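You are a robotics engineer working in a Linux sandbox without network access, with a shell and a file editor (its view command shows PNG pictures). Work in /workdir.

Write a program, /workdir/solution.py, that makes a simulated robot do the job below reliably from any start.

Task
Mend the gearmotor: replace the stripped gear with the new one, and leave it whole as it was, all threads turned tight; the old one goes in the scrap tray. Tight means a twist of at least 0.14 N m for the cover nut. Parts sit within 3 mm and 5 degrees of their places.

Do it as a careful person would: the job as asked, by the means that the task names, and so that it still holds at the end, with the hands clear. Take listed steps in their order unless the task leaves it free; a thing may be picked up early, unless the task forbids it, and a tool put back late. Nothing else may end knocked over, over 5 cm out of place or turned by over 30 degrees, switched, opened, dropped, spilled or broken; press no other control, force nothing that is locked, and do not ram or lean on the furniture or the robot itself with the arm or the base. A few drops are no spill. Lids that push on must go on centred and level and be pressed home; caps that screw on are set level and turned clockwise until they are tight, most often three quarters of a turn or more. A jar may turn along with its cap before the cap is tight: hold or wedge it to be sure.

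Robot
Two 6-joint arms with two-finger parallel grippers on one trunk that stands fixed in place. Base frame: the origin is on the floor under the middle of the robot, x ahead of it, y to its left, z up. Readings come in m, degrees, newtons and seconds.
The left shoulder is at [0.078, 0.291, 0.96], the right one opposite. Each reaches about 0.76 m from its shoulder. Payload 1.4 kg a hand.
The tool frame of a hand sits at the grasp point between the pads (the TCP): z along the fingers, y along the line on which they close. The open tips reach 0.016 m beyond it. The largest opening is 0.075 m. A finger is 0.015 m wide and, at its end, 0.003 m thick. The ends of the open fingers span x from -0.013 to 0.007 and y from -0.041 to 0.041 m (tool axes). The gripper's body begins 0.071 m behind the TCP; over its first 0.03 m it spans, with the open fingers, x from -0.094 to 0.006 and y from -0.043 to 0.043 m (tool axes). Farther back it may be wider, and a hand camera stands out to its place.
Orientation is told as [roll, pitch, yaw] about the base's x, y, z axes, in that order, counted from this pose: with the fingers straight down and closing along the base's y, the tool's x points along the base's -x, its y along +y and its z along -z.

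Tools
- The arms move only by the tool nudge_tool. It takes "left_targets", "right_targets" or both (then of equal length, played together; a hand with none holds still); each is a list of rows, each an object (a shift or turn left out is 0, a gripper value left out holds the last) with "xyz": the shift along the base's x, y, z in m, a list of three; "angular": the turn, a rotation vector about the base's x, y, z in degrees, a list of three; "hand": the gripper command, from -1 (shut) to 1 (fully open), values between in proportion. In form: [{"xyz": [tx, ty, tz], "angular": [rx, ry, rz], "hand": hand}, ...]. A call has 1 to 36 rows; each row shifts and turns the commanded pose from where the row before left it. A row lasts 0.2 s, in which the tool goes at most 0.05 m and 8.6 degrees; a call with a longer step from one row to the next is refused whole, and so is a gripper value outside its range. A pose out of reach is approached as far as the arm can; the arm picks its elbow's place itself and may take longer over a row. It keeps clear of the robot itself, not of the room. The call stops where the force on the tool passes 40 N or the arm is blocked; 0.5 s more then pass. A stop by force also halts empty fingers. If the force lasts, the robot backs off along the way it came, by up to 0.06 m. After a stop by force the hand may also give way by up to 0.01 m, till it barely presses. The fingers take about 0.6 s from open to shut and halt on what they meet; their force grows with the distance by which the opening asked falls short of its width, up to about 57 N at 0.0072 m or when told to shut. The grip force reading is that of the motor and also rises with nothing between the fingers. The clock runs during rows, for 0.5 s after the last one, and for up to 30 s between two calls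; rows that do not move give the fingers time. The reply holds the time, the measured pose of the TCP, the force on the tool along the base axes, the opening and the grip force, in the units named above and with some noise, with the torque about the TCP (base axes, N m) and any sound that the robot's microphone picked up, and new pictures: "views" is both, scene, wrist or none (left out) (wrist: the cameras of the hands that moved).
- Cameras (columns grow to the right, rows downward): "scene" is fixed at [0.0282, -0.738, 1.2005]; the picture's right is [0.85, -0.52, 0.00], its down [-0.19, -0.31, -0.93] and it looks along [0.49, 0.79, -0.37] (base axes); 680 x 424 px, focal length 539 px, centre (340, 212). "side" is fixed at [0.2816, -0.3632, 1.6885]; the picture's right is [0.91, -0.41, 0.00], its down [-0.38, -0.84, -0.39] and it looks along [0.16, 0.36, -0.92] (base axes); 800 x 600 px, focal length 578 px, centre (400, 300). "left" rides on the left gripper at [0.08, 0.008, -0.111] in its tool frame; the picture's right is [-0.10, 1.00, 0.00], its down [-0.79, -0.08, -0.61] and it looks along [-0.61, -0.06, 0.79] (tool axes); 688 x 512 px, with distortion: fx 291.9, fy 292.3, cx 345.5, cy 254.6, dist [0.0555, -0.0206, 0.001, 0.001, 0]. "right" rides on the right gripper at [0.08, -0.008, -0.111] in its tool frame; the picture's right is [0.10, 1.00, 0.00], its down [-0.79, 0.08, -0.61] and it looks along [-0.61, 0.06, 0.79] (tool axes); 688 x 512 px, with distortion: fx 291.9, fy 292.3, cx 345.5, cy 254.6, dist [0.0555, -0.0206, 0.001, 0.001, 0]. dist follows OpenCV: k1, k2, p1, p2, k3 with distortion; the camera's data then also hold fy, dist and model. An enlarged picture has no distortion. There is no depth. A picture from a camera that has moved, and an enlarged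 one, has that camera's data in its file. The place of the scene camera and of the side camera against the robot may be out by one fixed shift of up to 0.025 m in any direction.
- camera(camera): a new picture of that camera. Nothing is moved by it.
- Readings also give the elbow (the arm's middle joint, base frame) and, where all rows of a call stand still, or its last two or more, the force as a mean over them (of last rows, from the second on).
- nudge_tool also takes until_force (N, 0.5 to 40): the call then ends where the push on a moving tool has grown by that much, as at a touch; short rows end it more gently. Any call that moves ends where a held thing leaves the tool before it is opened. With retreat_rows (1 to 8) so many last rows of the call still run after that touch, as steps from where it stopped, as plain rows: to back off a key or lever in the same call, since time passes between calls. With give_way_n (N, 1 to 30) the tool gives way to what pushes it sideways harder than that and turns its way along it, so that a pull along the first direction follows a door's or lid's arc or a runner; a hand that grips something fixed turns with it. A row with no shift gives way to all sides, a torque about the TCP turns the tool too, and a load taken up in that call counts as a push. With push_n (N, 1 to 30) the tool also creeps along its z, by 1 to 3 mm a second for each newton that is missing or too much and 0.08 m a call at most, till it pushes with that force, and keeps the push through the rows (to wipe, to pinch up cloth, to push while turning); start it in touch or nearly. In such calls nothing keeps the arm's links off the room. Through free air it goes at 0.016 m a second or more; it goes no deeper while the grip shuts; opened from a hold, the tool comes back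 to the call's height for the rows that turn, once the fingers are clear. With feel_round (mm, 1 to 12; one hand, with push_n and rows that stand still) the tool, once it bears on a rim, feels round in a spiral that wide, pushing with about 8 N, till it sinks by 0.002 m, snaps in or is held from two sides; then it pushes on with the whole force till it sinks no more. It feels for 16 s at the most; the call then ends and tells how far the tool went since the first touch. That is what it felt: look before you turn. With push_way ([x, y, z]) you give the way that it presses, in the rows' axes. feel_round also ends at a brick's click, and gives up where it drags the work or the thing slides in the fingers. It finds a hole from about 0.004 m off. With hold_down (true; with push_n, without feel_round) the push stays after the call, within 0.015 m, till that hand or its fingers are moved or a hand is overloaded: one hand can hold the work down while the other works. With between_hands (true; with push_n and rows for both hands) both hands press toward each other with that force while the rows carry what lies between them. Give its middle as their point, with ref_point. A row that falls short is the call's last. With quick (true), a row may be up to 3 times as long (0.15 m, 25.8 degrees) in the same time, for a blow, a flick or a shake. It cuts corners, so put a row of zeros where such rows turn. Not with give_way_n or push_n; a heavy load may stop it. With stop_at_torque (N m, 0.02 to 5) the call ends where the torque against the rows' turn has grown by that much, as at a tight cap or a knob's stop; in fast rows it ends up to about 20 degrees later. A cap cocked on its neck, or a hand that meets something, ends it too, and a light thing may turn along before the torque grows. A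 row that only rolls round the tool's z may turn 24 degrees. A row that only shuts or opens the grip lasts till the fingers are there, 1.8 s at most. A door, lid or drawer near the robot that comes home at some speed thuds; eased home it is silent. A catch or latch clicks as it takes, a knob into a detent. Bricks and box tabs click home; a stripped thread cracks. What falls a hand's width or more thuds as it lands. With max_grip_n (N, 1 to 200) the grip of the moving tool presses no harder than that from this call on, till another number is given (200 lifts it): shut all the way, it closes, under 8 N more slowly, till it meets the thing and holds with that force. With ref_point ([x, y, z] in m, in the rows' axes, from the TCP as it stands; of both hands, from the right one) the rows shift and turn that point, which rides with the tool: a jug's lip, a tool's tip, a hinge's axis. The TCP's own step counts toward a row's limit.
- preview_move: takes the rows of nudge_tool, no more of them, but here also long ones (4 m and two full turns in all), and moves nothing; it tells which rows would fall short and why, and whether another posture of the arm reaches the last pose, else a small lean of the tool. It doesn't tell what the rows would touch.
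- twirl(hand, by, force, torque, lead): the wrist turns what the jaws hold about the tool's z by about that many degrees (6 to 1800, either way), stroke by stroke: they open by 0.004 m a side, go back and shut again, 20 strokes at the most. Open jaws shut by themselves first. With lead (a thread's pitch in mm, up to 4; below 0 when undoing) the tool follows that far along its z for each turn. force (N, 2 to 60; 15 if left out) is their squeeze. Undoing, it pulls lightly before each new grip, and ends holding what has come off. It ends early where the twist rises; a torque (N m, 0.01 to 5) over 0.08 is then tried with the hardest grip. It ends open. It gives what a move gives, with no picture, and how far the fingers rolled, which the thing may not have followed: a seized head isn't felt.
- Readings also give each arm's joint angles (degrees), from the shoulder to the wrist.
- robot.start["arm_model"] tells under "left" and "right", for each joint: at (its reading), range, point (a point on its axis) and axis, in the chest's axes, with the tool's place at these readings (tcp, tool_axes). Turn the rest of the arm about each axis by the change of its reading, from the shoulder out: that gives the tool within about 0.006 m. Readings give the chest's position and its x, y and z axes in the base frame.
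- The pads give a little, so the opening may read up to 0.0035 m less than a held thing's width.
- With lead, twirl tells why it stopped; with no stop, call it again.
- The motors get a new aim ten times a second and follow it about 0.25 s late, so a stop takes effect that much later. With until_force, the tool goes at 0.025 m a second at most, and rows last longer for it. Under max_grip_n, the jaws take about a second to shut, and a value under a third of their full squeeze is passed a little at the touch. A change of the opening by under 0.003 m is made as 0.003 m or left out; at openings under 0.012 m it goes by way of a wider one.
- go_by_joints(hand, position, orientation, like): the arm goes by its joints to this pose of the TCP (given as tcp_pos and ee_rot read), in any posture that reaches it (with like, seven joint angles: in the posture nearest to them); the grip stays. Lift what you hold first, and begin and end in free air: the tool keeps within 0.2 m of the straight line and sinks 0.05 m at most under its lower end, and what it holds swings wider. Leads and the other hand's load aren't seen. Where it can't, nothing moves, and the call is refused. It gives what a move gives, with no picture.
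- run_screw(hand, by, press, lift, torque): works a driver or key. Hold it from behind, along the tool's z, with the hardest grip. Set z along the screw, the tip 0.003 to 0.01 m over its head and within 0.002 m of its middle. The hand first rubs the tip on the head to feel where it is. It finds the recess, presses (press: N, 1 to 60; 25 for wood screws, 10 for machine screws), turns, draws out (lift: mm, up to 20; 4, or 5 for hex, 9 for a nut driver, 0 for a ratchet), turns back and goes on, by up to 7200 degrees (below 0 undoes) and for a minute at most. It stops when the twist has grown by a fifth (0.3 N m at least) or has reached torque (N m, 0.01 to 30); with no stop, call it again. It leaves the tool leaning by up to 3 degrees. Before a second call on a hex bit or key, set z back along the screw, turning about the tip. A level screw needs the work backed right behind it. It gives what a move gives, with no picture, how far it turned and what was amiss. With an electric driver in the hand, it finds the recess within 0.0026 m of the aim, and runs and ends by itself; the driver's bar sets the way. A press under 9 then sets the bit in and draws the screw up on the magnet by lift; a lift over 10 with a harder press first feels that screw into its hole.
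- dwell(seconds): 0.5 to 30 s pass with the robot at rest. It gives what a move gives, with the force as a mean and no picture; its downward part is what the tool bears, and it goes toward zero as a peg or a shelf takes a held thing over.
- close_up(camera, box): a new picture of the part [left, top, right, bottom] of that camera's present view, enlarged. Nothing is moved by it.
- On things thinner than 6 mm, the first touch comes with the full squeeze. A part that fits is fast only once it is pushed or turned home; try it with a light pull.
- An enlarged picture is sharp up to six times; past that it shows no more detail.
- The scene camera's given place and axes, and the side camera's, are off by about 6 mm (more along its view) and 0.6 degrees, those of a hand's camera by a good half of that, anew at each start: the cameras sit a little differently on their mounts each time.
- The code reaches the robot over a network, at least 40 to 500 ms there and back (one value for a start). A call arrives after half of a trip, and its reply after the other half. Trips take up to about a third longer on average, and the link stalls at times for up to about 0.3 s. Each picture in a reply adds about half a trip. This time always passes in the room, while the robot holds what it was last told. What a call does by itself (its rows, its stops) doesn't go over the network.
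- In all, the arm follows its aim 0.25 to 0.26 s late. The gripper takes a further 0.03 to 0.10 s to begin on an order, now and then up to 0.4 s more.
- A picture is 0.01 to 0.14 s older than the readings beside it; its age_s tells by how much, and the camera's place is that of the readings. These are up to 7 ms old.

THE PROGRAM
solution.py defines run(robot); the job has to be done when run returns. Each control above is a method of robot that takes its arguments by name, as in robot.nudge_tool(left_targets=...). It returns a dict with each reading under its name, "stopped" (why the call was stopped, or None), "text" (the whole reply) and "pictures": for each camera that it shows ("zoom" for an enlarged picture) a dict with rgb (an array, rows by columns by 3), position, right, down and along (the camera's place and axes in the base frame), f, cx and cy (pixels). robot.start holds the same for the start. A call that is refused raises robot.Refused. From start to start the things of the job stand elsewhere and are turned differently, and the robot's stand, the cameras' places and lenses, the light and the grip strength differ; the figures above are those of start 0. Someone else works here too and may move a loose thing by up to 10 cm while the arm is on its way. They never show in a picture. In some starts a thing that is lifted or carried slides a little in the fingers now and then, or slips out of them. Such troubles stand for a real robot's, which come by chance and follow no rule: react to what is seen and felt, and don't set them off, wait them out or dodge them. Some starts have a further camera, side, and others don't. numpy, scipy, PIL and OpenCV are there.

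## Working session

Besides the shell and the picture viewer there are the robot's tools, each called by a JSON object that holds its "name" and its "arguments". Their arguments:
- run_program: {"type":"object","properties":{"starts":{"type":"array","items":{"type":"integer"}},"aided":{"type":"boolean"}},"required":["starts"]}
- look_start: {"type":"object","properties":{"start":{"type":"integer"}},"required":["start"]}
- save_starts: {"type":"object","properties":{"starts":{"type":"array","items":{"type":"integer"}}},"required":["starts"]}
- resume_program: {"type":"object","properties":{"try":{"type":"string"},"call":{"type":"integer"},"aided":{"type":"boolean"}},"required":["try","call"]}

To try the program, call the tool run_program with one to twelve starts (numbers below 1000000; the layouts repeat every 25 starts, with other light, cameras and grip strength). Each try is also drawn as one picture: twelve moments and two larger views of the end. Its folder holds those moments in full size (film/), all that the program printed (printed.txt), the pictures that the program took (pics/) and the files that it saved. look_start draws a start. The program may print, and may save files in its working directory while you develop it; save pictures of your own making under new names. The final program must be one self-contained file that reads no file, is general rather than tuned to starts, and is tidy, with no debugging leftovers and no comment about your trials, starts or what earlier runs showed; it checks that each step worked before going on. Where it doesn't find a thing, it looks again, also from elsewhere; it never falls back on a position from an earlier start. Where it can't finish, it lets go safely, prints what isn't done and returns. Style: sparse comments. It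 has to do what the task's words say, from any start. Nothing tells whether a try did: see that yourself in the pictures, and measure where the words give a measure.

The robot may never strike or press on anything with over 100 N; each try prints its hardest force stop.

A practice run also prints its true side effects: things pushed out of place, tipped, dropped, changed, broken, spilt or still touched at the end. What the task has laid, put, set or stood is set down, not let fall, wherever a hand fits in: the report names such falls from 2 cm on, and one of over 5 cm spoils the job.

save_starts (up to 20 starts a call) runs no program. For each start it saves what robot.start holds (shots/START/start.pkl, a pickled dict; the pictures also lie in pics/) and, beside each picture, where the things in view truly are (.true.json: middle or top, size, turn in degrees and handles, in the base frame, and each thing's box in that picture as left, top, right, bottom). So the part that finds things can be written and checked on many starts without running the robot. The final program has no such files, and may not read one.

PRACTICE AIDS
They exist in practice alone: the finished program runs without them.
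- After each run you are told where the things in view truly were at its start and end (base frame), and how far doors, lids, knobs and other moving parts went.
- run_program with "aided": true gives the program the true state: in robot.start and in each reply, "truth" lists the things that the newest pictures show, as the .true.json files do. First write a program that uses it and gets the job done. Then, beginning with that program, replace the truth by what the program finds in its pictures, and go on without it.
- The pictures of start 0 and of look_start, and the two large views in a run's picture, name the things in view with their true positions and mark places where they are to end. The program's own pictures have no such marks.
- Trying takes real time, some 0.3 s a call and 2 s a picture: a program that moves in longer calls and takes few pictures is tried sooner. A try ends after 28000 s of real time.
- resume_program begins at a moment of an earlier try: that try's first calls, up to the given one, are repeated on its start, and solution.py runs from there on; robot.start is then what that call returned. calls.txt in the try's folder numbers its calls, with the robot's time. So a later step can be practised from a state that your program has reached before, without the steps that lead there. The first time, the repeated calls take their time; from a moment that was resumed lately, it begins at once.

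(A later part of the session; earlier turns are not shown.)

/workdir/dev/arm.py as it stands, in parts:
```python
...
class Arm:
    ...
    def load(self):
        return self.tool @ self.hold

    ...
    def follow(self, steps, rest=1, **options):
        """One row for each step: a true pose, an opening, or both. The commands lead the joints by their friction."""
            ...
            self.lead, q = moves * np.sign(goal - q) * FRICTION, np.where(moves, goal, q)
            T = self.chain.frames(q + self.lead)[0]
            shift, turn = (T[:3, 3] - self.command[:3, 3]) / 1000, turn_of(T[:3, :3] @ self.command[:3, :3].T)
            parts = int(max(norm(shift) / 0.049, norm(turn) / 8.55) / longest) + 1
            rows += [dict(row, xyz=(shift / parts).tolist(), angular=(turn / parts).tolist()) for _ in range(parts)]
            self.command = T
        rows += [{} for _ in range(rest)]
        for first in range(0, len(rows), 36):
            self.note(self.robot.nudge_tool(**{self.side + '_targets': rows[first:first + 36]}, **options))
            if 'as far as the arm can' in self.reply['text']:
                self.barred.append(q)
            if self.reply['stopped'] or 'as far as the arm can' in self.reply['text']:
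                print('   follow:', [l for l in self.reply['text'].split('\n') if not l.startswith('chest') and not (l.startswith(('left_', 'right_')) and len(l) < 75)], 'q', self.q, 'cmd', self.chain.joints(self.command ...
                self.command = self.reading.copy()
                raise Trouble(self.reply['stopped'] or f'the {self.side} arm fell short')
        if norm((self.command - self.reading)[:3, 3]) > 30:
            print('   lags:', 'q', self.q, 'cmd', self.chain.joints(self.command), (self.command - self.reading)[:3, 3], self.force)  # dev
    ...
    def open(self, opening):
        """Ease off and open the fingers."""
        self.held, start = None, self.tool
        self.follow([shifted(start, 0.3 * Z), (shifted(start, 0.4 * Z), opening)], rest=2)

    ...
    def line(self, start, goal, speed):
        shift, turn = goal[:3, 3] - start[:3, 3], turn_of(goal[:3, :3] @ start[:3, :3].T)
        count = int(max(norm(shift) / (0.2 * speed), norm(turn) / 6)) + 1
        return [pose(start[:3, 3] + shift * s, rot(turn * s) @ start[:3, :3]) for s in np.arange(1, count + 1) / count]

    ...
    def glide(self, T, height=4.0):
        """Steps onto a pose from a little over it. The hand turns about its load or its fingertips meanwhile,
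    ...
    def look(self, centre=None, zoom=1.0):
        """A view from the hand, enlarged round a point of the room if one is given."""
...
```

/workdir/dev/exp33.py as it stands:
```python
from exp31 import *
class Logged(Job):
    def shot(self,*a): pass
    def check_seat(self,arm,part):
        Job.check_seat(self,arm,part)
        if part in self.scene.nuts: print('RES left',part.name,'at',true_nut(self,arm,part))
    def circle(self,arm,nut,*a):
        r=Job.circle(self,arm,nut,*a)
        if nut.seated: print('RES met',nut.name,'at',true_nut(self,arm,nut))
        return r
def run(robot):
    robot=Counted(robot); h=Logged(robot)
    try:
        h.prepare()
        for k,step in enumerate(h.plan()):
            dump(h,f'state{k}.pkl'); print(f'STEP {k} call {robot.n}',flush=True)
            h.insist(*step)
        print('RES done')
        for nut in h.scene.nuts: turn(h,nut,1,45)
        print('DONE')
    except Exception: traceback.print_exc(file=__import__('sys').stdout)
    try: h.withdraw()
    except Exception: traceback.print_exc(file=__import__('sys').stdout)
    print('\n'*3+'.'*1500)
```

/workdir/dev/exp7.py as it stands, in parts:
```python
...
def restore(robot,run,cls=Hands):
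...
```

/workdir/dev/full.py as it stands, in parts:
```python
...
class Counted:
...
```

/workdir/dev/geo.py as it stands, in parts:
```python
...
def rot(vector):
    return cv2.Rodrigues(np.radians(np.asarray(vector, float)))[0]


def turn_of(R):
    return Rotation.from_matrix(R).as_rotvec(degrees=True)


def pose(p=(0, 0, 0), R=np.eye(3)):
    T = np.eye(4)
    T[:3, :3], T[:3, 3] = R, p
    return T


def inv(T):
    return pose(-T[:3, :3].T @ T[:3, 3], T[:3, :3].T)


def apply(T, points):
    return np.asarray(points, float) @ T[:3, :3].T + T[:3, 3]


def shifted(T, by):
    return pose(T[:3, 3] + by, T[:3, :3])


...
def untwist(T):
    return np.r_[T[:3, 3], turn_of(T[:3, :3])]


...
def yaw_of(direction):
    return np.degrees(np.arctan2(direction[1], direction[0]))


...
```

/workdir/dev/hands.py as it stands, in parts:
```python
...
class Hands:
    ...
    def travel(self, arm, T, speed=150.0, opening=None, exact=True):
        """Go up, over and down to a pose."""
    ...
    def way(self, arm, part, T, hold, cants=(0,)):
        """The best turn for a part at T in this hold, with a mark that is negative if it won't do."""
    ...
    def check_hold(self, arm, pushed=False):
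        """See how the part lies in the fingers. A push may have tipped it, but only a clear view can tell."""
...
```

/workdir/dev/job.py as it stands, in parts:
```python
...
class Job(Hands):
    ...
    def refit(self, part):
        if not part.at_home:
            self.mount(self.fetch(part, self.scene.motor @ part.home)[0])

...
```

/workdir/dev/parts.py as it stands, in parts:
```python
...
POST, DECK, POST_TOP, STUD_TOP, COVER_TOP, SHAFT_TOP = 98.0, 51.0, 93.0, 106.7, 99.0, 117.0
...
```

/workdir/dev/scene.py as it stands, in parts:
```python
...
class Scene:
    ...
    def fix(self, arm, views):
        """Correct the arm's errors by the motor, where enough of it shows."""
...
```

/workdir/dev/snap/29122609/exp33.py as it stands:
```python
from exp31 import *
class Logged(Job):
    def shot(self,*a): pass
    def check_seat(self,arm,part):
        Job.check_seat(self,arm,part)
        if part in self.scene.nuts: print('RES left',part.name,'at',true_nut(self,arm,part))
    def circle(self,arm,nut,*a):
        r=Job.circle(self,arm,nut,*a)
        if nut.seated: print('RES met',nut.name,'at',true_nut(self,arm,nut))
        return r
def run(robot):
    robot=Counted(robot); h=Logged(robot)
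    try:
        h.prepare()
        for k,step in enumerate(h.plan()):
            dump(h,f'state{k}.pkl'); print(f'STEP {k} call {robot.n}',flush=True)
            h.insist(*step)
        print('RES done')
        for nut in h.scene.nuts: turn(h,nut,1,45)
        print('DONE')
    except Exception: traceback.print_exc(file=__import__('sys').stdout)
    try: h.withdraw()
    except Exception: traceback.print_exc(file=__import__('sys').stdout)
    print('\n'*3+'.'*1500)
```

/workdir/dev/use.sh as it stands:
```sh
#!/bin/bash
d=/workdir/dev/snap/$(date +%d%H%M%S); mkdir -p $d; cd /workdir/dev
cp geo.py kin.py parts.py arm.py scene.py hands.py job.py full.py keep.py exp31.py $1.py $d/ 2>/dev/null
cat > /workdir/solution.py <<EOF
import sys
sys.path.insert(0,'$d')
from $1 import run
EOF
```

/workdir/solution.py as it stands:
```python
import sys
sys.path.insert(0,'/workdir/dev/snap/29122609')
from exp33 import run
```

View /workdir/runs/055_start361/film.png

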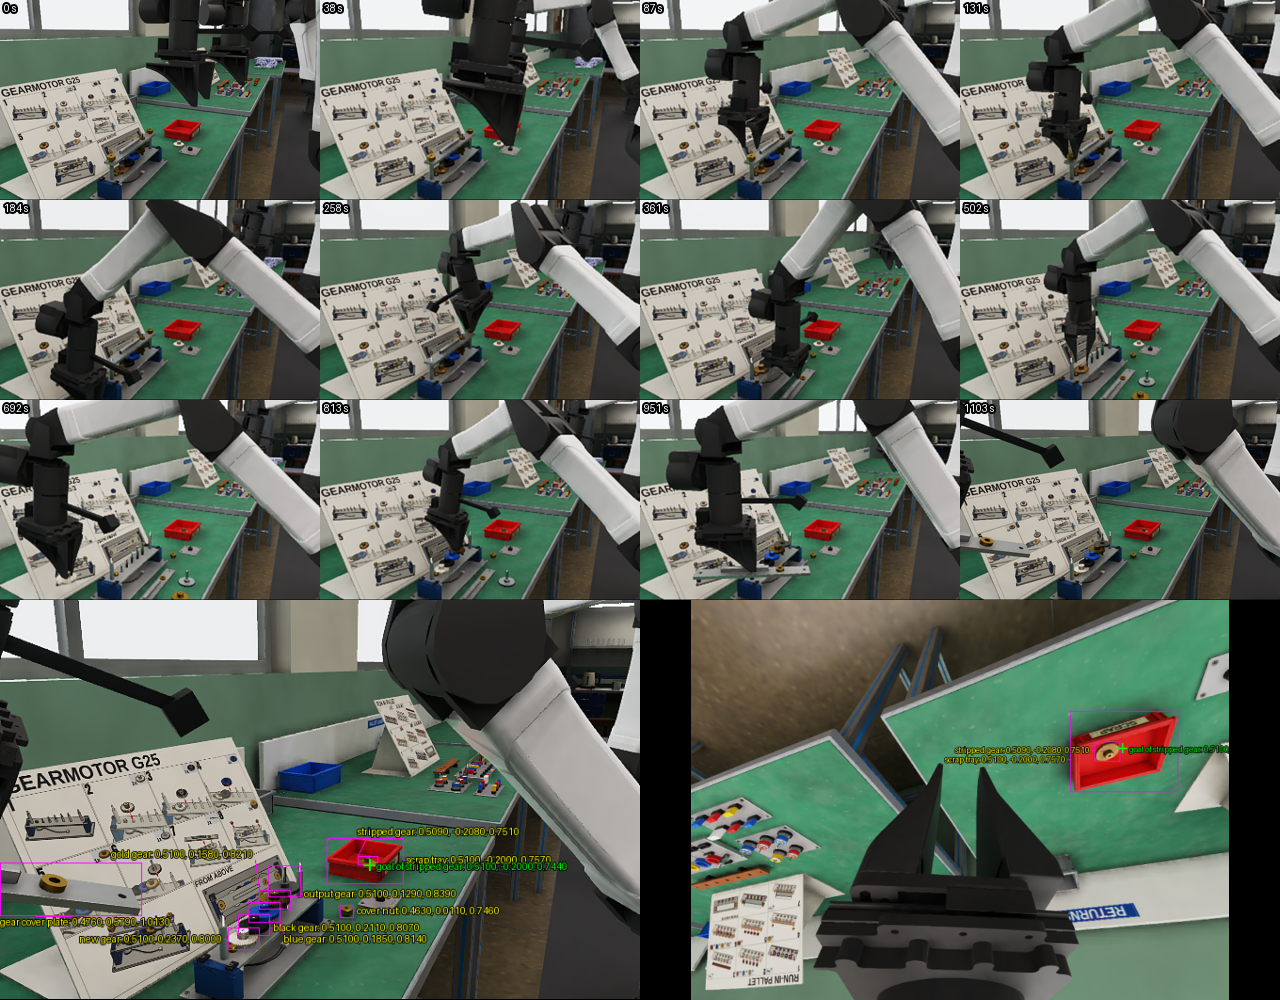

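```bash
cd /workdir; ls runs/055_start361/pics | tail -40 | tr '\n' ' '; echo; sed -n '469,566p' runs/055_start361/calls.txt | tr '\n' ';' | sed 's/nudge_tool/n/g'; echo; cat dev/mont.py; sed -n '/def mount/,/# Nuts/p' dev/job.py; sed -n '/def still_bare/,/def footprint/p' dev/scene.py
```

```text
528_left.json 528_left.png 529_zoom.json 529_zoom.png 535_left.json 535_left.png 538_left.json 538_left.png 539_zoom.json 539_zoom.png 554_left.json 554_left.png 557_left.json 557_left.png 561_left.json 561_left.png 564_left.json 564_left.png 571_left.json 571_left.png 572_zoom.json 572_zoom.png 575_left.json 575_left.png 576_zoom.json 576_zoom.png 582_left.json 582_left.png 585_left.json 585_left.png 586_zoom.json 586_zoom.png 594_left.json 594_left.png 595_zoom.json 595_zoom.png 610_left.json 610_left.png 613_left.json 613_left.png 
469 849.2 s close_up;470 854.1 s n;471 855.1 s n;472 855.4 s camera;473 855.8 s close_up;474 859.2 s n;475 860.2 s n;476 860.4 s camera;477 860.9 s close_up;478 863.2 s n;479 864.6 s n;480 867.8 s n;481 870.4 s n;482 871.4 s n;483 871.7 s camera;484 874.1 s n;485 875.1 s n;486 875.4 s camera;487 875.8 s close_up;488 878.7 s n;489 880.5 s n;490 888.5 s n;491 895.1 s n;492 903.1 s n;493 909.7 s n;494 917.8 s n;495 924.4 s n;496 932.4 s n;497 939.0 s n;498 940.5 s n;499 942.8 s n;500 943.8 s n;501 944.1 s camera;502 946.9 s n;503 947.9 s n;504 948.2 s camera;505 951.1 s n;506 952.1 s n;507 952.4 s camera;508 954.5 s n;509 955.5 s n;510 955.8 s camera;511 959.3 s n;512 961.1 s n;513 962.9 s n;514 964.5 s n;515 966.7 s n;516 967.7 s n;517 968.0 s camera;518 968.4 s close_up;519 971.7 s n;520 972.7 s n;521 972.9 s camera;522 973.4 s close_up;523 975.6 s n;524 977.0 s n;525 980.1 s n;526 983.9 s n;527 984.9 s n;528 985.2 s camera;529 987.6 s n;530 988.6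 s n;531 988.9 s camera;532 989.3 s close_up;533 992.3 s n;534 994.9 s n;535 1002.3 s n;536 1004.2 s n;537 1005.3 s n;538 1006.2 s n;539 1006.5 s camera;540 1006.9 s close_up;541 1009.9 s n;542 1011.7 s n;543 1019.7 s n;544 1026.3 s n;545 1034.3 s n;546 1040.9 s n;547 1048.9 s n;548 1055.5 s n;549 1063.5 s n;550 1070.1 s n;551 1071.7 s n;552 1075.7 s n;553 1076.7 s n;554 1077.0 s camera;555 1079.5 s n;556 1080.5 s n;557 1080.7 s camera;558 1083.4 s n;559 1085.8 s n;560 1088.1 s n;561 1090.5 s n;562 1092.9 s n;563 1095.4 s n;564 1097.8 s n;565 1100.2 s n;566 1102.6 s n;
import cv2,sys,numpy as np
def mont(ims,out,cols=3,size=(688,512),gamma=1.0,labels=None):
    o=[]
    for i,im in enumerate(ims):
        lab=None
        if isinstance(im,str): lab=im.split('/')[-1][:-4]; im=cv2.imread(im)
        if labels: lab=labels[i]
        im=cv2.resize(im,size,interpolation=cv2.INTER_AREA)
        if gamma!=1: im=(255*(im/255.)**gamma).astype(np.uint8)
        if lab: cv2.putText(im,str(lab),(4,16),0,0.5,(0,255,255),1,cv2.LINE_AA)
        o.append(im)
    while len(o)%cols: o.append(np.zeros_like(o[0]))
    cv2.imwrite(out,np.vstack([np.hstack(o[i:i+cols]) for i in range(0,len(o),cols)]))
if __name__=='__main__':
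    out,cols,w,h,g=sys.argv[1],int(sys.argv[2]),int(sys.argv[3]),int(sys.argv[4]),float(sys.argv[5])
    mont(sys.argv[6:],out,cols,(w,h),g)
    def mount(self, arm):
        """Thread the held gear or cover onto its pin and lower it onto its seat."""
        part, scene = arm.held, self.scene
        G, entry = self.way(arm, part, scene.motor @ part.home, arm.hold)[1], part.entry

        def at(height, aside=0.0, turn=0.0):
            return shifted(G, Z * height + aside) @ pose(part.bore, rot(Z * turn)) @ pose(-part.bore) @ inv(arm.hold)

        def height():
            return (apply(arm.load, part.bore) - G[:3, 3])[2]

        def waggle(level, swings):
            """Press to under a level, turning to and fro and drawing lengthwise, till the part sinks that far."""
            for by in swings:
                time = np.sign(by) * np.linspace(-1, 1, 60 * bool(by))
                steps = [at(level, 2.5 * t * scene.motor[:3, 0], by * np.sin(4 * np.pi * t)) for t in time]
                arm.follow(arm.line(arm.tool, at(level), 20) + steps + [at(level), at(level - 3)])
                self.st(arm, f'waggle {level:.1f} by {by}: {height():.1f}')  # dev
                if height() < level + (0.5 if level > 0 else 5):
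                    return
            raise Trouble(f'the {part.name} would not go down')

        if part is scene.cover:  # from any closer it hides the motor's ends
            self.travel(arm, at(entry + 65), exact=False)
            scene.fix(arm, [arm.look()])
        self.travel(arm, at(entry + 11))
        for radius in (0, 3, 4, 4, 5):
            if radius > 3:
                arm.place(at(entry + 9), 9)
            if radius != 3:
                self.check_hold(arm, radius > 0)
            steps = arm.glide(at(entry - 0.5), 4.5)
            arm.follow(arm.line(arm.tool, steps[0], 50) + steps[1:] + [at(entry - 3), at(entry - 5), at(entry - 7)])
            self.st(arm, f'pushed {height() - entry:.1f}')  # dev
            if radius and height() > entry - 4.5:
                arm.follow([at(entry - 4.5, aside) for aside in spiral(radius)] + [at(entry - 4.5), at(entry - 7)])
                self.st(arm, f'spiral {height() - entry:.1f}')  # dev
            if height() < entry - 4.5:
                break
            if not radius:  # the touch tells the part's true height, and so its distance from the camera
                sight = arm.hold[:3, 3] - arm.camera[:3, 3]
                arm.hold = shifted(arm.hold, sight * 0.7 * np.clip(entry - height(), -3, 3) / (arm.tool[2, :3] @ sight))
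        else:
            raise Trouble(f'the {part.name} would not go onto its pin')
        if part is scene.cover:
            waggle(STUD_TOP - POST_TOP - 4, (0, 1.5, -2.5, 3, -2))
        waggle(-1, (0, 0.5, -1) if part is scene.cover else (0, 6, -10))
        part.seated = True
        arm.open(part.width + 11)
        arm.go(shifted(arm.tool, 22 * Z))
        self.check_seat(arm, part)

    # Nuts
    def still_bare(self, arm, view, cells):
        """Whether nothing has come to lie on these cells; what has is taken off the chart."""
        seen = apply(inv(arm.eye(view)), self.cells[cells])
        pixel = view.project(seen)
        shows = view.inside(pixel, 4) & (cast(self.around(arm, view), np.zeros(3), unit(seen))[0] > norm(seen, axis=1))
        covered = shows & (view.sample(pixel[None], view.mat().astype(np.float32))[0] < 0.5)
        print('   bare', shows.mean().round(2), covered.sum(), 'of', len(covered))  # dev
        if covered.sum() < max(8, 0.08 * shows.sum()):
            return True
        self.mat[cells] &= ~covered
        return False

    def footprint(self, part, T, margin=0.0):
```

```bash
cd /workdir; for f in runs/0{4[0-9],55}_start*/printed.txt; do l=$(sed -n '/^== refit cover/,/^== fasten/p' $f | grep -E 'waggle 9.7' | sed -E 's/.*by ([-0-9.]+): ([-0-9.]+).*/\1:\2/' | tr '\n' ' '); [ -n "$l" ] && echo "$(basename $(dirname $f)) $l"; done; grep -h "bare" runs/0{4[0-9],55}_start*/printed.txt | awk '{print $2,$3,$5}' | sort -k2,2n | awk '$2>=5' | tr '\n' ';'
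```

```text
046_start250 0:4.2 
046_start251 0:3.7 
046_start253 0:4.1 
046_start254 0:4.7 
046_start257 0:4.6 
046_start260 0:5.4 
046_start261 0:16.0 1.5:3.6 
046_start262 0:7.6 
046_start264 0:13.0 1.5:2.1 
046_start265 0:3.7 
046_start267 0:13.1 1.5:6.7 
048_start300 0:2.5 
048_start301 0:4.5 
048_start303 0:4.2 
048_start308 0:6.2 
048_start309 0:4.8 
048_start311 0:3.7 
048_start314 0:4.4 
048_start315 0:2.6 
048_start316 0:5.4 
048_start319 0:2.7 
048_start323 0:12.4 1.5:1.9 
055_start350 0:3.9 
055_start352 0:6.1 
055_start353 0:5.2 
055_start356 0:4.4 
055_start361 0:15.2 1.5:15.5 -2.5:15.4 3:15.3 -2:15.4 0:14.3 1.5:14.1 -2.5:14.5 3:14.4 -2:14.6 
055_start364 0:2.9 
055_start365 0:4.6 
055_start366 0:5.1 
055_start367 0:3.9 
055_start369 0:15.1 1.5:5.1 
055_start371 0:4.7 
055_start373 0:3.0 
0.1 5 739;0.13 6 723;0.07 7 723;0.15 7 672;0.05 10 667;0.07 10 708;0.1 10 665;0.12 10 723;0.09 11 708;0.13 11 672;0.06 12 723;0.02 13 723;0.04 13 708;0.07 13 723;0.08 13 723;0.04 14 708;0.06 14 708;0.02 15 723;0.03 15 723;0.09 15 723;0.1 15 723;0.07 16 723;0.1 16 723;0.02 17 742;0.05 17 723;0.15 17 747;0.17 17 747;0.18 17 747;0.02 18 723;0.05 18 723;0.08 18 723;0.12 18 723;0.11 19 723;0.15 19 723;0.15 19 747;0.11 20 723;0.03 21 723;0.03 22 723;0.03 22 723;0.08 22 723;0.1 22 723;0.05 23 723;0.07 23 723;0.18 25 723;0.04 27 723;0.08 27 723;0.14 27 723;0.04 28 742;0.12 29 723;0.16 29 723;0.04 31 723;0.15 31 723;0.05 32 742;0.05 32 742;0.13 32 723;0.1 34 723;0.07 35 749;0.08 36 749;0.12 36 749;0.11 37 723;0.11 37 723;0.05 38 723;0.05 38 723;0.08 38 723;0.12 40 749;0.11 42 723;0.17 42 723;
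```

```bash
cd /workdir; P=runs/055_start361/pics; ls $P | tr '\n' ' ' | grep -o '5[0-9][0-9]_[a-z]*\.png' | tr '\n' ' '; python dev/mont.py pics/m361.png 3 688 512 0.8 $P/510_left.png $P/513_left.png $P/514_zoom.png $P/528_left.png $P/585_left.png $P/586_zoom.png 2>&1 | tail -1
```

```text
500_left.png 501_zoom.png 504_left.png 505_zoom.png 512_left.png 513_zoom.png 519_left.png 520_zoom.png 523_left.png 524_zoom.png 528_left.png 529_zoom.png 535_left.png 538_left.png 539_zoom.png 554_left.png 557_left.png 561_left.png 564_left.png 571_left.png 572_zoom.png 575_left.png 576_zoom.png 582_left.png 585_left.png 586_zoom.png 594_left.png 595_zoom.png 
```

```bash
cd /workdir; P=runs/055_start361/pics; python dev/mont.py pics/m361.png 3 688 512 0.8 $P/535_left.png $P/538_left.png $P/539_zoom.png $P/554_left.png $P/585_left.png $P/586_zoom.png; cat $P/538_left.json | head -c 600
```

```text
{"position": [0.5038, 0.1022, 1.0054], "right": [-0.9983, 0.0596, 0.0017], "down": [0.0491, 0.8062, 0.5896], "along": [0.0337, 0.5887, -0.8076], "f": 291.9, "cx": 345.5, "cy": 254.6, "fy": 292.3, "dist": [0.0555, -0.0206, 0.001, 0.001, 0], "model": "radial", "age_s": 0.028}
```

View /workdir/pics/m361.png

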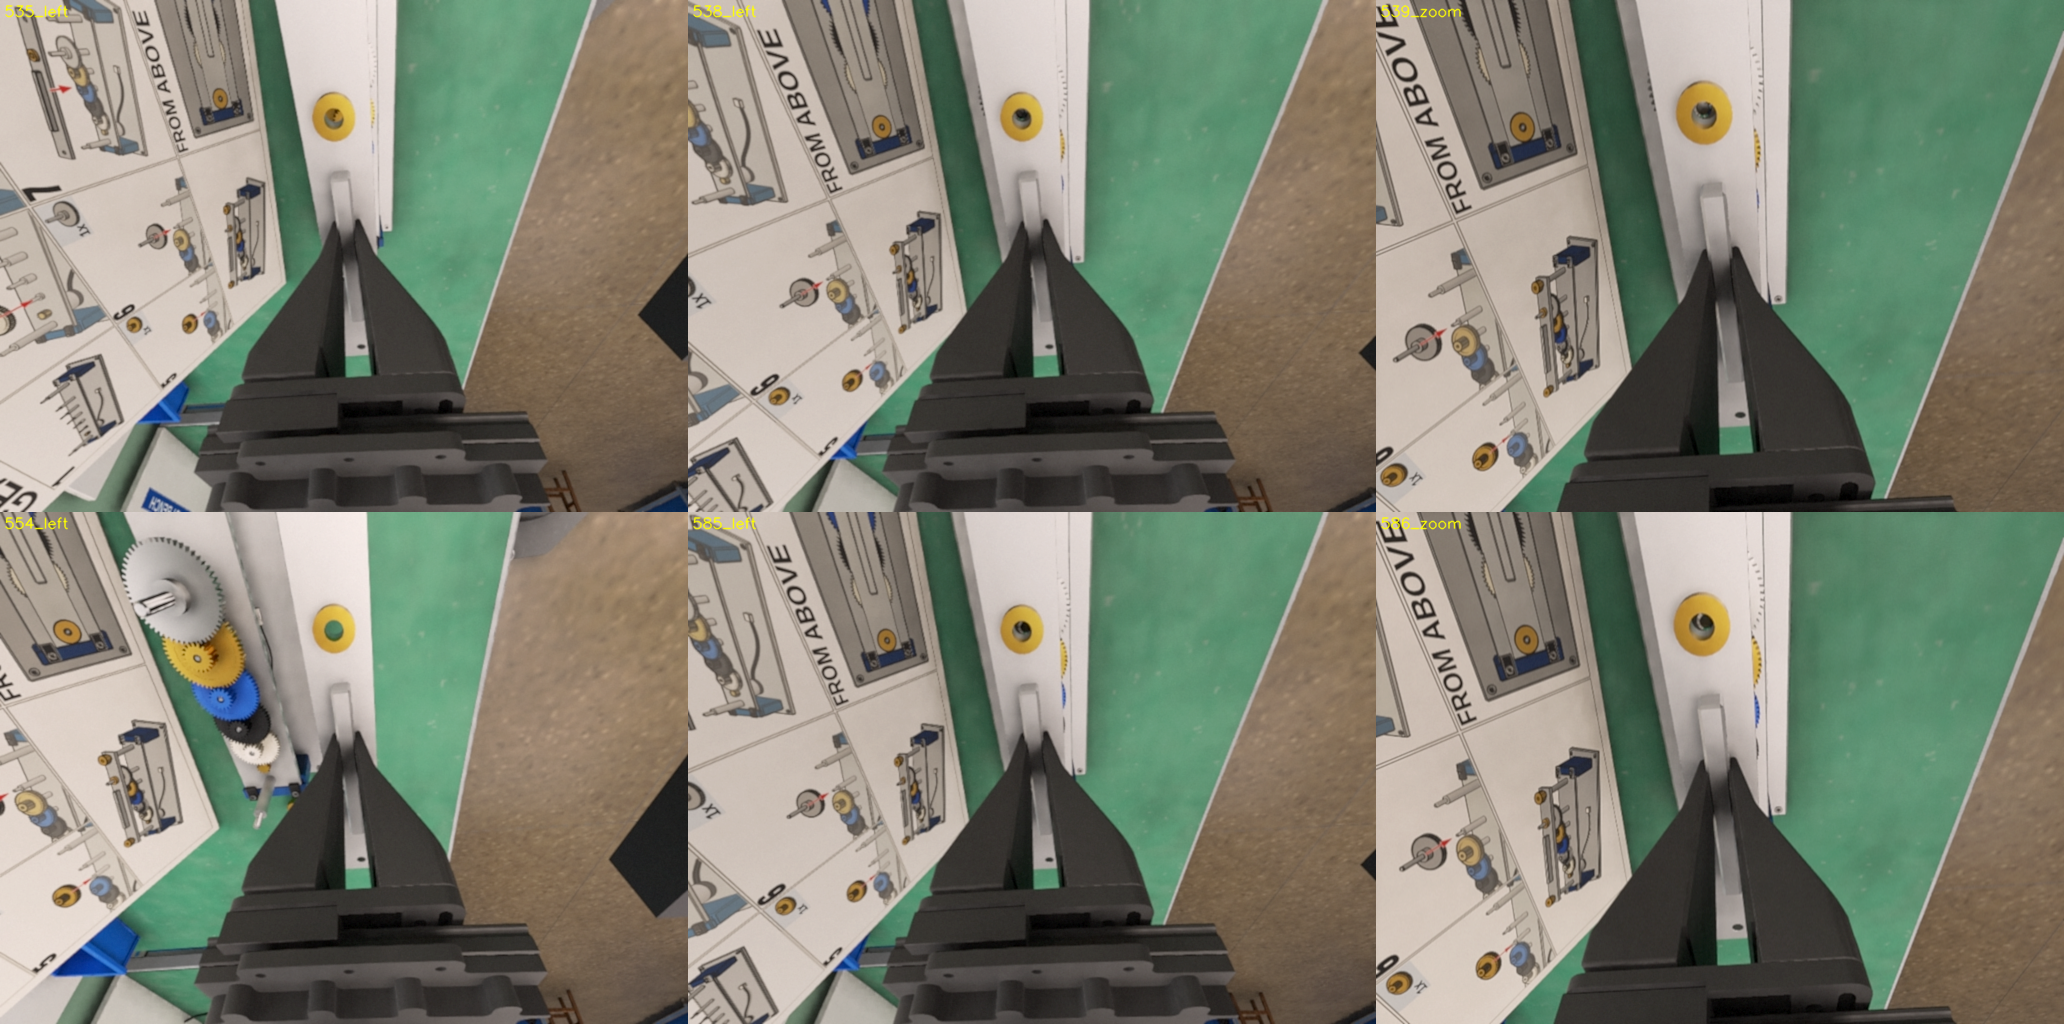

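```bash
cd /workdir; cat > dev/exp36.py <<'EOF'
from exp31 import *
def true_of(h,arm,name='gear cover plate'):
    for cam in (arm.side,'scene'):
        r=h.robot.camera(camera=cam); t=r.get('truth') or []
        t=t['things'] if isinstance(t,dict) else t
        n=[x for x in t if x['name']==name]
        if n: return n[0]
class Probe(Job):
    def shot(self,*a): pass
    def mount(self,arm):
        part,scene=arm.held,self.scene
        G,entry=self.way(arm,part,scene.motor@part.home,arm.hold)[1],part.entry
        def at(height,aside=0.0,turn=0.0): return shifted(G,Z*height+aside)@pose(part.bore,rot(Z*turn))@pose(-part.bore)@inv(arm.hold)
        def say(tag,truth=False):
            L=inv(G)@arm.load
            t=true_of(self,arm) if truth else None
            print('RES',tag,'bore',apply(L,part.bore)-part.bore,'far',apply(L,-POST*X)+POST*X,'turn',turn_of(L[:3,:3]),'F',arm.force,'T',arm.torque,t and {k:t[k] for k in t if k not in('name','box')},flush=True)
        print('RES motor',scene.motor[:3,3],yaw_of(scene.motor[:3,0]),'hold',untwist(arm.hold))
        self.travel(arm,at(entry+65),exact=False); scene.fix(arm,[arm.look()]); say('high',True)
        self.travel(arm,at(entry+11)); self.check_hold(arm,False); say('over',True)
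        print('RES hold',untwist(arm.hold))
        steps=arm.glide(at(entry-0.5),4.5)
        arm.follow(arm.line(arm.tool,steps[0],50)+steps[1:]+[at(entry-3),at(entry-5),at(entry-7)]); say('pushed',True)
        level=STUD_TOP-POST_TOP-4
        arm.follow(arm.line(arm.tool,at(level),20)+[at(level)]); say('pressed',True)
        arm.look(apply(G,-POST*X+13*Z),6); arm.look()
        for turn in np.r_[0.5:4.1:0.5,3.5:-4.1:-0.5,-3.5:0.1:0.5]:
            arm.follow([at(level,0,turn)]); say(f'turn {turn:.1f}')
            if turn%2==0: arm.look(apply(G,-POST*X+13*Z),6)
        say('end',True)
def run(robot):
    robot=Counted(robot); h=restore(robot,'055_start361/state13.pkl'); h.__class__=Probe
    try: h.refit(h.scene.cover)
    except Exception: traceback.print_exc(file=__import__('sys').stdout)
    print('\n'*3+'.'*1500)
EOF
bash dev/use.sh exp36; ls runs/055_start361/*.pkl | tr '\n' ' '
```

```text
runs/055_start361/state0.pkl runs/055_start361/state1.pkl runs/055_start361/state10.pkl runs/055_start361/state11.pkl runs/055_start361/state12.pkl runs/055_start361/state13.pkl runs/055_start361/state2.pkl runs/055_start361/state3.pkl runs/055_start361/state4.pkl runs/055_start361/state5.pkl runs/055_start361/state6.pkl runs/055_start361/state7.pkl runs/055_start361/state8.pkl runs/055_start361/state9.pkl 
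```

{"name": "resume_program", "arguments": {"try": "055_start361", "call": 469, "aided": true}}

```text
start 361: the program crashed; ended at 850 s after 0 calls; force stops 0; side effects: none; picture: runs/056_start361/film.png
truly, at the start (base frame, m): new gear middle [0.483, -0.089, 0.747], turned -26.0 degrees; black gear middle [0.51, 0.211, 0.807], turned -90.0 degrees; blue gear middle [0.51, 0.185, 0.814], turned -90.0 degrees; gold gear middle [0.51, 0.158, 0.821], turned -90.0 degrees; output gear middle [0.51, 0.129, 0.839], turned -90.0 degrees; gear cover plate middle [0.51, 0.18, 0.841], turned -90.0 degrees; cover nut middle [0.51, 0.278, 0.845], turned -90.0 degrees; cover nut middle [0.51, 0.082, 0.845], turned -90.0 degrees; stripped gear middle [0.51, 0.237, 0.8], turned -90.0 degrees; scrap tray top [0.51, -0.2, 0.744], turned -90.0 degrees; scrap tray middle [0.51, -0.2, 0.757], turned -90.0 degrees; leaflet middle [0.685, 0.168, 0.873], turned -97.0 degrees
truly, at the end (base frame, m): new gear middle [0.51, 0.237, 0.8], turned -86.0 degrees; black gear middle [0.51, 0.211, 0.807], turned -84.0 degrees; blue gear middle [0.51, 0.185, 0.814], turned -89.0 degrees; gold gear middle [0.51, 0.158, 0.821], turned -26.0 degrees; output gear middle [0.51, 0.129, 0.839], turned -91.0 degrees; gear cover plate middle [0.433, 0.205, 0.748], turned -89.0 degrees; cover nut middle [0.509, 0.359, 0.746], turned -164.0 degrees; cover nut middle [0.463, 0.011, 0.746], turned -16.0 degrees; stripped gear middle [0.509, -0.208, 0.751], turned -25.0 degrees; scrap tray top [0.51, -0.2, 0.744], turned -90.0 degrees; leaflet middle [0.685, 0.168, 0.873], turned -97.0 degrees; scrap tray middle [0.51, -0.2, 0.757], turned -90.0 degrees
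Traceback (most recent call last):
  File "/workdir/dev/snap/29131932/exp36.py", line 32, in run
    robot=Counted(robot); h=restore(robot,'055_start361/state13.pkl'); h.__class__=Probe
                            ~~~~~~~^^^^^^^^^^^^^^^^^^^^^^^^^^^^^^^^^^
  File "/workdir/dev/snap/29131932/full.py", line 19, in restore
    o=pickle.load(open('/workdir/runs/'+path,'rb')); h=Job.__new__(Job); h.robot=robot; sc=h.scene=Scene(); h.arms=[]; h.busy=None
ModuleNotFoundError: No module named 'exp33'
```

```bash
cd /workdir; sed -i 's/keep.py exp31.py/keep.py exp31.py exp33.py exp36.py/' dev/use.sh; bash dev/use.sh exp36; d=$(grep -o '/workdir/dev/snap/[0-9]*' solution.py); cd $d && python -c "
import exp36,pickle
o=pickle.load(open('/workdir/runs/055_start361/state13.pkl','rb')); print(type(o))"
```

```text
<class 'exp33.Logged'>
```

{"name": "resume_program", "arguments": {"try": "055_start361", "call": 469, "aided": true}}

```text
start 361: the program ran to its end; ended at 928 s after 69 calls; force stops 0; side effects: rw cover is still touched; picture: runs/057_start361/film.png
truly, at the start (base frame, m): new gear middle [0.483, -0.089, 0.747], turned -26.0 degrees; black gear middle [0.51, 0.211, 0.807], turned -90.0 degrees; blue gear middle [0.51, 0.185, 0.814], turned -90.0 degrees; gold gear middle [0.51, 0.158, 0.821], turned -90.0 degrees; output gear middle [0.51, 0.129, 0.839], turned -90.0 degrees; gear cover plate middle [0.51, 0.18, 0.841], turned -90.0 degrees; cover nut middle [0.51, 0.278, 0.845], turned -90.0 degrees; cover nut middle [0.51, 0.082, 0.845], turned -90.0 degrees; stripped gear middle [0.51, 0.237, 0.8], turned -90.0 degrees; scrap tray top [0.51, -0.2, 0.744], turned -90.0 degrees; scrap tray middle [0.51, -0.2, 0.757], turned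 -90.0 degrees; leaflet middle [0.685, 0.168, 0.873], turned -97.0 degrees
truly, at the end (base frame, m): new gear middle [0.51, 0.237, 0.8], turned -86.0 degrees; black gear middle [0.51, 0.211, 0.807], turned -84.0 degrees; blue gear middle [0.51, 0.185, 0.814], turned -89.0 degrees; gold gear middle [0.51, 0.158, 0.821], turned -26.0 degrees; output gear middle [0.511, 0.128, 0.839], turned -91.0 degrees; gear cover plate middle [0.513, 0.178, 0.855], turned -91.0 degrees; cover nut middle [0.509, 0.359, 0.746], turned -164.0 degrees; cover nut middle [0.463, 0.011, 0.746], turned -16.0 degrees; stripped gear middle [0.509, -0.208, 0.751], turned -25.0 degrees; scrap tray top [0.51, -0.2, 0.744], turned -90.0 degrees; leaflet middle [0.685, 0.168, 0.873], turned -97.0 degrees; scrap tray middle [0.51, -0.2, 0.757], turned -90.0 degrees
10.03 15.  ] turn [ 0.71 -0.19 -3.11] F [-0.2  0.7  0.4] T [ 0.11  0.02 -0.03] None
RES turn -2.0 bore [ 0.81  2.26 15.24] far [ 1.02 10.1  14.81] turn [ 0.82 -0.19 -3.01] F [ 1.3 -0.2  3.6] T [ 0.14  0.03 -0.04] None
RES turn -1.5 bore [ 1.05  2.44 15.35] far [ 1.16  8.2  14.92] turn [ 0.74 -0.18 -2.21] F [ 0.3 -0.4  2.4] T [ 0.06  0.03 -0.08] None
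RES turn -1.0 bore [ 0.36  2.44 15.36] far [ 0.44  7.17 14.92] turn [ 0.65 -0.18 -1.81] F [ 0.6 -0.8  3. ] T [ 0.1  -0.01 -0.08] None
RES turn -0.5 bore [ 1.54  2.73 15.76] far [ 1.56  5.34 15.08] turn [ 0.99 -0.27 -1.  ] F [ 1.5 -0.2  1. ] T [ 0.27  0.01 -0.01] None
RES turn 0.0 bore [ 1.1   2.57 15.19] far [ 1.11  4.93 14.76] turn [ 0.89 -0.17 -0.91] F [ 0.4 -0.1  3.4] T [ 0.03 -0.03 -0.08] None
RES end bore [ 1.1   2.57 15.19] far [ 1.11  4.93 14.76] turn [ 0.89 -0.17 -0.91] F [ 0.4 -0.1  3.4] T [ 0.03 -0.03 -0.08] {'centre': [0.513, 0.178, 0.855], 'size': [0.216, 0.028, 0.016], 'yaw': -91.0, 'tilt': 1, 'foot_top_z': [0.846, 0.863]}



............................................................................................................................................................................................................................................................................................................................................................................................................................................................................................................................................................................................................................................................................................................................................................................................................................................................................................................................................................................................................................................................................................................................................................................................................................................................................................................................................................................................................................................................................................................................................................
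```

```bash
cd /workdir; grep -E "RES|fix|sight" runs/057_start361/printed.txt | sed 's/  */ /g; s/ None$//; s/.size.: \[[^]]*\], //' | cut -c1-240; ls runs/057_start361/pics | grep png | tr '\n' ' '
```

```text
 fix left True 0.73 maha 4.0 dtool [ 0.7 -0.12 0.56] [ 0.02 -0.06 -0.28] [ -7. 25. 97. 58. 89. -99.]
 sight cover met 0.87 d [ 1.01 1.57 0.35 -0.51 -0.66 0.79]
 fix left True 0.7 maha 4.3 dtool [ 1.03 -0.95 0.78] [-0.12 -0.14 -0.22] [ -7. 36. 105. 39. 88. -100.]
 sight cover met 0.74 d [-1.34 -0.65 0.5 -0.04 0.01 -0.16]
RES motor [502.43 185.38 740. ] -88.3560044210137 hold [ -1.22 -0.43 24.16 179.94 0.08 -0.25]
 fix left True 0.88 maha 4.3 dtool [0.33 0.39 3.6 ] [ 0.01 -0.43 0.07] [ -9. 44. 52. 84. 89. -101.]
RES high bore [-2.28 -0.31 88.28] far [-2.26 -1.55 89.76] turn [-0.22 0.56 0.48] F [-0.9 0.2 -1.3] T [-0.03 0. -0.02] {'centre': [0.509, 0.182, 0.927], 'yaw': -89.0, 'tilt': 1, 'foot_top_z': [0.917, 0.937]}
 fix left True 0.9 maha 17.4 dtool [ 0.28 0.51 -0.42] [-0.07 0.21 0.08] [ -9. 44. 65. 71. 89. -101.]
 sight cover met 0.8 d [-0.03 -0.41 0.39 0.1 0.28 0.38]
RES over bore [-0.51 -1.14 30.22] far [-0.5 -2.02 31.78] turn [-0.68 0.6 0.34] F [ 1.7 -0.4 -0.6] T [0.01 0. 0.07] {'centre': [0.508, 0.178, 0.869], 'yaw': -90.0, 'tilt': 1, 'foot_top_z': [0.859, 0.879]}
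RES hold [ -1.25 -0.03 23.78 -179.96 0.51 -0.18]
RES pushed bore [ 0.71 -0.6 15.72] far [ 0.71 -0.49 15.23] turn [-0.28 -0.19 -0.04] F [ 0.1 -0.6 1.1] T [-0.11 -0.01 -0.05] {'centre': [0.509, 0.177, 0.855], 'yaw': -90.0, 'tilt': 0, 'foot_top_z': [0.846, 0.863]}
RES pressed bore [ 0.51 -0.51 15.52] far [ 0.51 -0.66 15.03] turn [-0.28 -0.19 0.06] F [0.3 0.7 0.7] T [ 0.04 -0.03 -0.01] {'centre': [0.509, 0.177, 0.855], 'yaw': -90.0, 'tilt': 0, 'foot_top_z': [0.846, 0.863]}
RES turn 0.5 bore [ 0.31 -0.02 15.63] far [ 0.31 -0.48 15.17] turn [ 0.32 -0.18 0.18] F [ 1. -0.6 0.6] T [ 0.01 0.06 -0.04]
RES turn 1.0 bore [ 0.21 0.12 15.44] far [ 0.21 -0.61 14.98] turn [ 0.43 -0.17 0.28] F [ 1.9 -0.6 3.2] T [ 0.13 0.01 -0.06]
RES turn 1.5 bore [ 0.86 1.06 15.32] far [ 0.88 -1.23 14.6 ] turn [ 0.45 -0.27 0.88] F [-0.7 0.4 1.2] T [ 0.02 -0.02 -0.08]
RES turn 2.0 bore [ 0.51 1.29 15.54] far [ 0.54 -1.53 15.09] turn [ 0.56 -0.17 1.08] F [ 0.6 -1.2 2.1] T [ 0.11 0.05 -0.08]
RES turn 2.5 bore [ 0.3 1.13 15.26] far [ 0.37 -3.25 14.81] turn [ 0.58 -0.16 1.68] F [0.2 0.8 2.3] T [ 0.04 0.02 -0.07]
RES turn 3.0 bore [ 1.05 0.98 15.44] far [ 1.12 -3.66 14.72] turn [ 0.48 -0.27 1.78] F [ 0.3 -0.7 3.4] T [ 0.06 -0.01 -0.11]
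RES turn 3.5 bore [-0.28 1.91 15.86] far [-0.09 -5.6 15.15] turn [ 0.62 -0.26 2.88] F [ 2. -0.6 2.2] T [ 0.24 0.03 -0.04]
RES turn 4.0 bore [ 1.21 1.95 15.37] far [ 1.44 -6.35 14.66] turn [ 0.74 -0.25 3.19] F [0.9 1.3 3. ] T [ 0.05 0.05 -0.05]
RES turn 3.5 bore [ 0.91 2.04 15.27] far [ 1.14 -6.26 14.56] turn [ 0.73 -0.25 3.19] F [-0.3 1.3 1.9] T [ 0.02 0. -0.07]
RES turn 3.0 bore [ 1.22 1.67 15.57] far [ 1.43 -6.1 14.84] turn [ 0.53 -0.26 2.98] F [ 1.6 -0.1 0.5] T [-0.05 -0.01 -0.03]
RES turn 2.5 bore [-0.49 2.07 15.06] far [-0.26 -6.2 14.34] turn [ 0.43 -0.27 3.18] F [ 0.3 -0.4 0.6] T [ 0.03 -0.01 0.03]
RES turn 2.0 bore [ 1.21 2.29 15.35] far [ 1.3 -3.12 14.89] turn [ 0.39 -0.17 2.08] F [-1.5 1.2 0.5] T [-0.16 -0.03 -0.03]
RES turn 1.5 bore [ 0.85 2.34 15.23] far [ 0.94 -2.81 14.51] turn [ 0.49 -0.27 1.98] F [ 0.9 -0.7 2.7] T [ 0.1 0. -0.02]
RES turn 1.0 bore [ 1.51 1.87 15.14] far [ 1.55 -1.47 14.69] turn [ 0.57 -0.17 1.28] F [-2.9 1.2 0.4] T [-0.21 -0.02 0.03]
RES turn 0.5 bore [ 0.31 2.57 15.43] far [ 0.34 -0.25 14.98] turn [ 0.55 -0.17 1.08] F [-2. 0.9 -0.8] T [-0.04 -0.04 0.01]
RES turn 0.0 bore [ 1.01 2.57 15.12] far [ 1.02 0.78 14.68] turn [ 0.64 -0.17 0.69] F [-2.3 -0.2 0.3] T [-0.13 0.02 0. ]
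RES turn -0.5 bore [ 0.61 1.92 15.21] far [ 0.61 1.72 14.75] turn [ 0.42 -0.17 0.08] F [-1.7 -0.3 0.6] T [-0.09 -0.01 0.01]
RES turn -1.0 bore [ 1.1 2.4 15.18] far [ 1.11 4.26 14.74] turn [ 0.6 -0.17 -0.71] F [-0.7 0.6 -0.5] T [-0.1 0.01 0. ]
RES turn -1.5 bore [-0.36 2.55 15.4 ] far [-0.34 4.95 15.21] turn [ 0.48 -0.08 -0.92] F [-2.9 -0.9 -0.4] T [-0.16 -0.01 0.09]
RES turn -2.0 bore [ 1.66 1.77 15.06] far [ 1.75 6.77 14.61] turn [ 0.46 -0.18 -1.92] F [-1.8 1.1 0.9] T [-0.11 -0.02 0.02]
RES turn -2.5 bore [-0.05 2.36 15.25] far [ 0.04 7.62 14.8 ] turn [ 0.45 -0.18 -2.02] F [-2. -0.2 1.4] T [0.06 0.02 0.01]
RES turn -3.0 bore [ 1.11 1.31 14.74] far [ 1.3 8.92 14.28] turn [ 0.32 -0.18 -2.92] F [-3.5 1.2 1.3] T [-0.09 0. -0.01]
RES turn -3.5 bore [ 0.1 1.8 15.14] far [ 0.3 9.41 14.68] turn [ 0.32 -0.18 -2.92] F [-1.3 0.1 1.8] T [ 0.08 -0.01 0.06]
RES turn -4.0 bore [ 0.54 1.69 15.15] far [ 0.79 10.34 14.96] turn [ 0.41 -0.09 -3.32] F [ 0.1 -0.5 1.7] T [0.02 0.06 0.08]
RES turn -3.5 bore [ 0.83 1.88 15.31] far [ 1.07 10.26 14.59] turn [ 0.41 -0.29 -3.22] F [ 0.5 -0.4 2.3] T [0.04 0.03 0.04]
RES turn -3.0 bore [ 0.4 2.07 15.13] far [ 0.62 10.19 14.68] turn [ 0.41 -0.19 -3.12] F [0.9 0. 2.5] T [ 0.09 0.06 -0.05]
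RES turn -2.5 bore [ 1.11 1.93 15.44] far [ 1.33 10.03 15. ] turn [ 0.71 -0.19 -3.11] F [-0.2 0.7 0.4] T [ 0.11 0.02 -0.03]
RES turn -2.0 bore [ 0.81 2.26 15.24] far [ 1.02 10.1 14.81] turn [ 0.82 -0.19 -3.01] F [ 1.3 -0.2 3.6] T [ 0.14 0.03 -0.04]
RES turn -1.5 bore [ 1.05 2.44 15.35] far [ 1.16 8.2 14.92] turn [ 0.74 -0.18 -2.21] F [ 0.3 -0.4 2.4] T [ 0.06 0.03 -0.08]
RES turn -1.0 bore [ 0.36 2.44 15.36] far [ 0.44 7.17 14.92] turn [ 0.65 -0.18 -1.81] F [ 0.6 -0.8 3. ] T [ 0.1 -0.01 -0.08]
RES turn -0.5 bore [ 1.54 2.73 15.76] far [ 1.56 5.34 15.08] turn [ 0.99 -0.27 -1. ] F [ 1.5 -0.2 1. ] T [ 0.27 0.01 -0.01]
RES turn 0.0 bore [ 1.1 2.57 15.19] far [ 1.11 4.93 14.76] turn [ 0.89 -0.17 -0.91] F [ 0.4 -0.1 3.4] T [ 0.03 -0.03 -0.08]
RES end bore [ 1.1 2.57 15.19] far [ 1.11 4.93 14.76] turn [ 0.89 -0.17 -0.91] F [ 0.4 -0.1 3.4] T [ 0.03 -0.03 -0.08] {'centre': [0.513, 0.178, 0.855], 'yaw': -91.0, 'tilt': 1, 'foot_top_z': [0.846, 0.863]}
522_zoom.png 525_left.png 526_zoom.png 529_left.png 530_zoom.png 537_left.png 538_left.png 541_left.png 542_zoom.png 543_left.png 545_left.png 547_left.png 548_zoom.png 550_left.png 555_zoom.png 561_zoom.png 566_zoom.png 571_zoom.png 576_zoom.png 581_zoom.png 586_zoom.png 591_zoom.png 592_left.png 
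```

```bash
cd /workdir; P=runs/057_start361/pics; python dev/mont.py pics/m361b.png 3 600 446 0.8 $P/537_left.png $P/541_left.png $P/550_left.png $P/548_zoom.png $P/566_zoom.png $P/591_zoom.png
```

```text
(no output)
```

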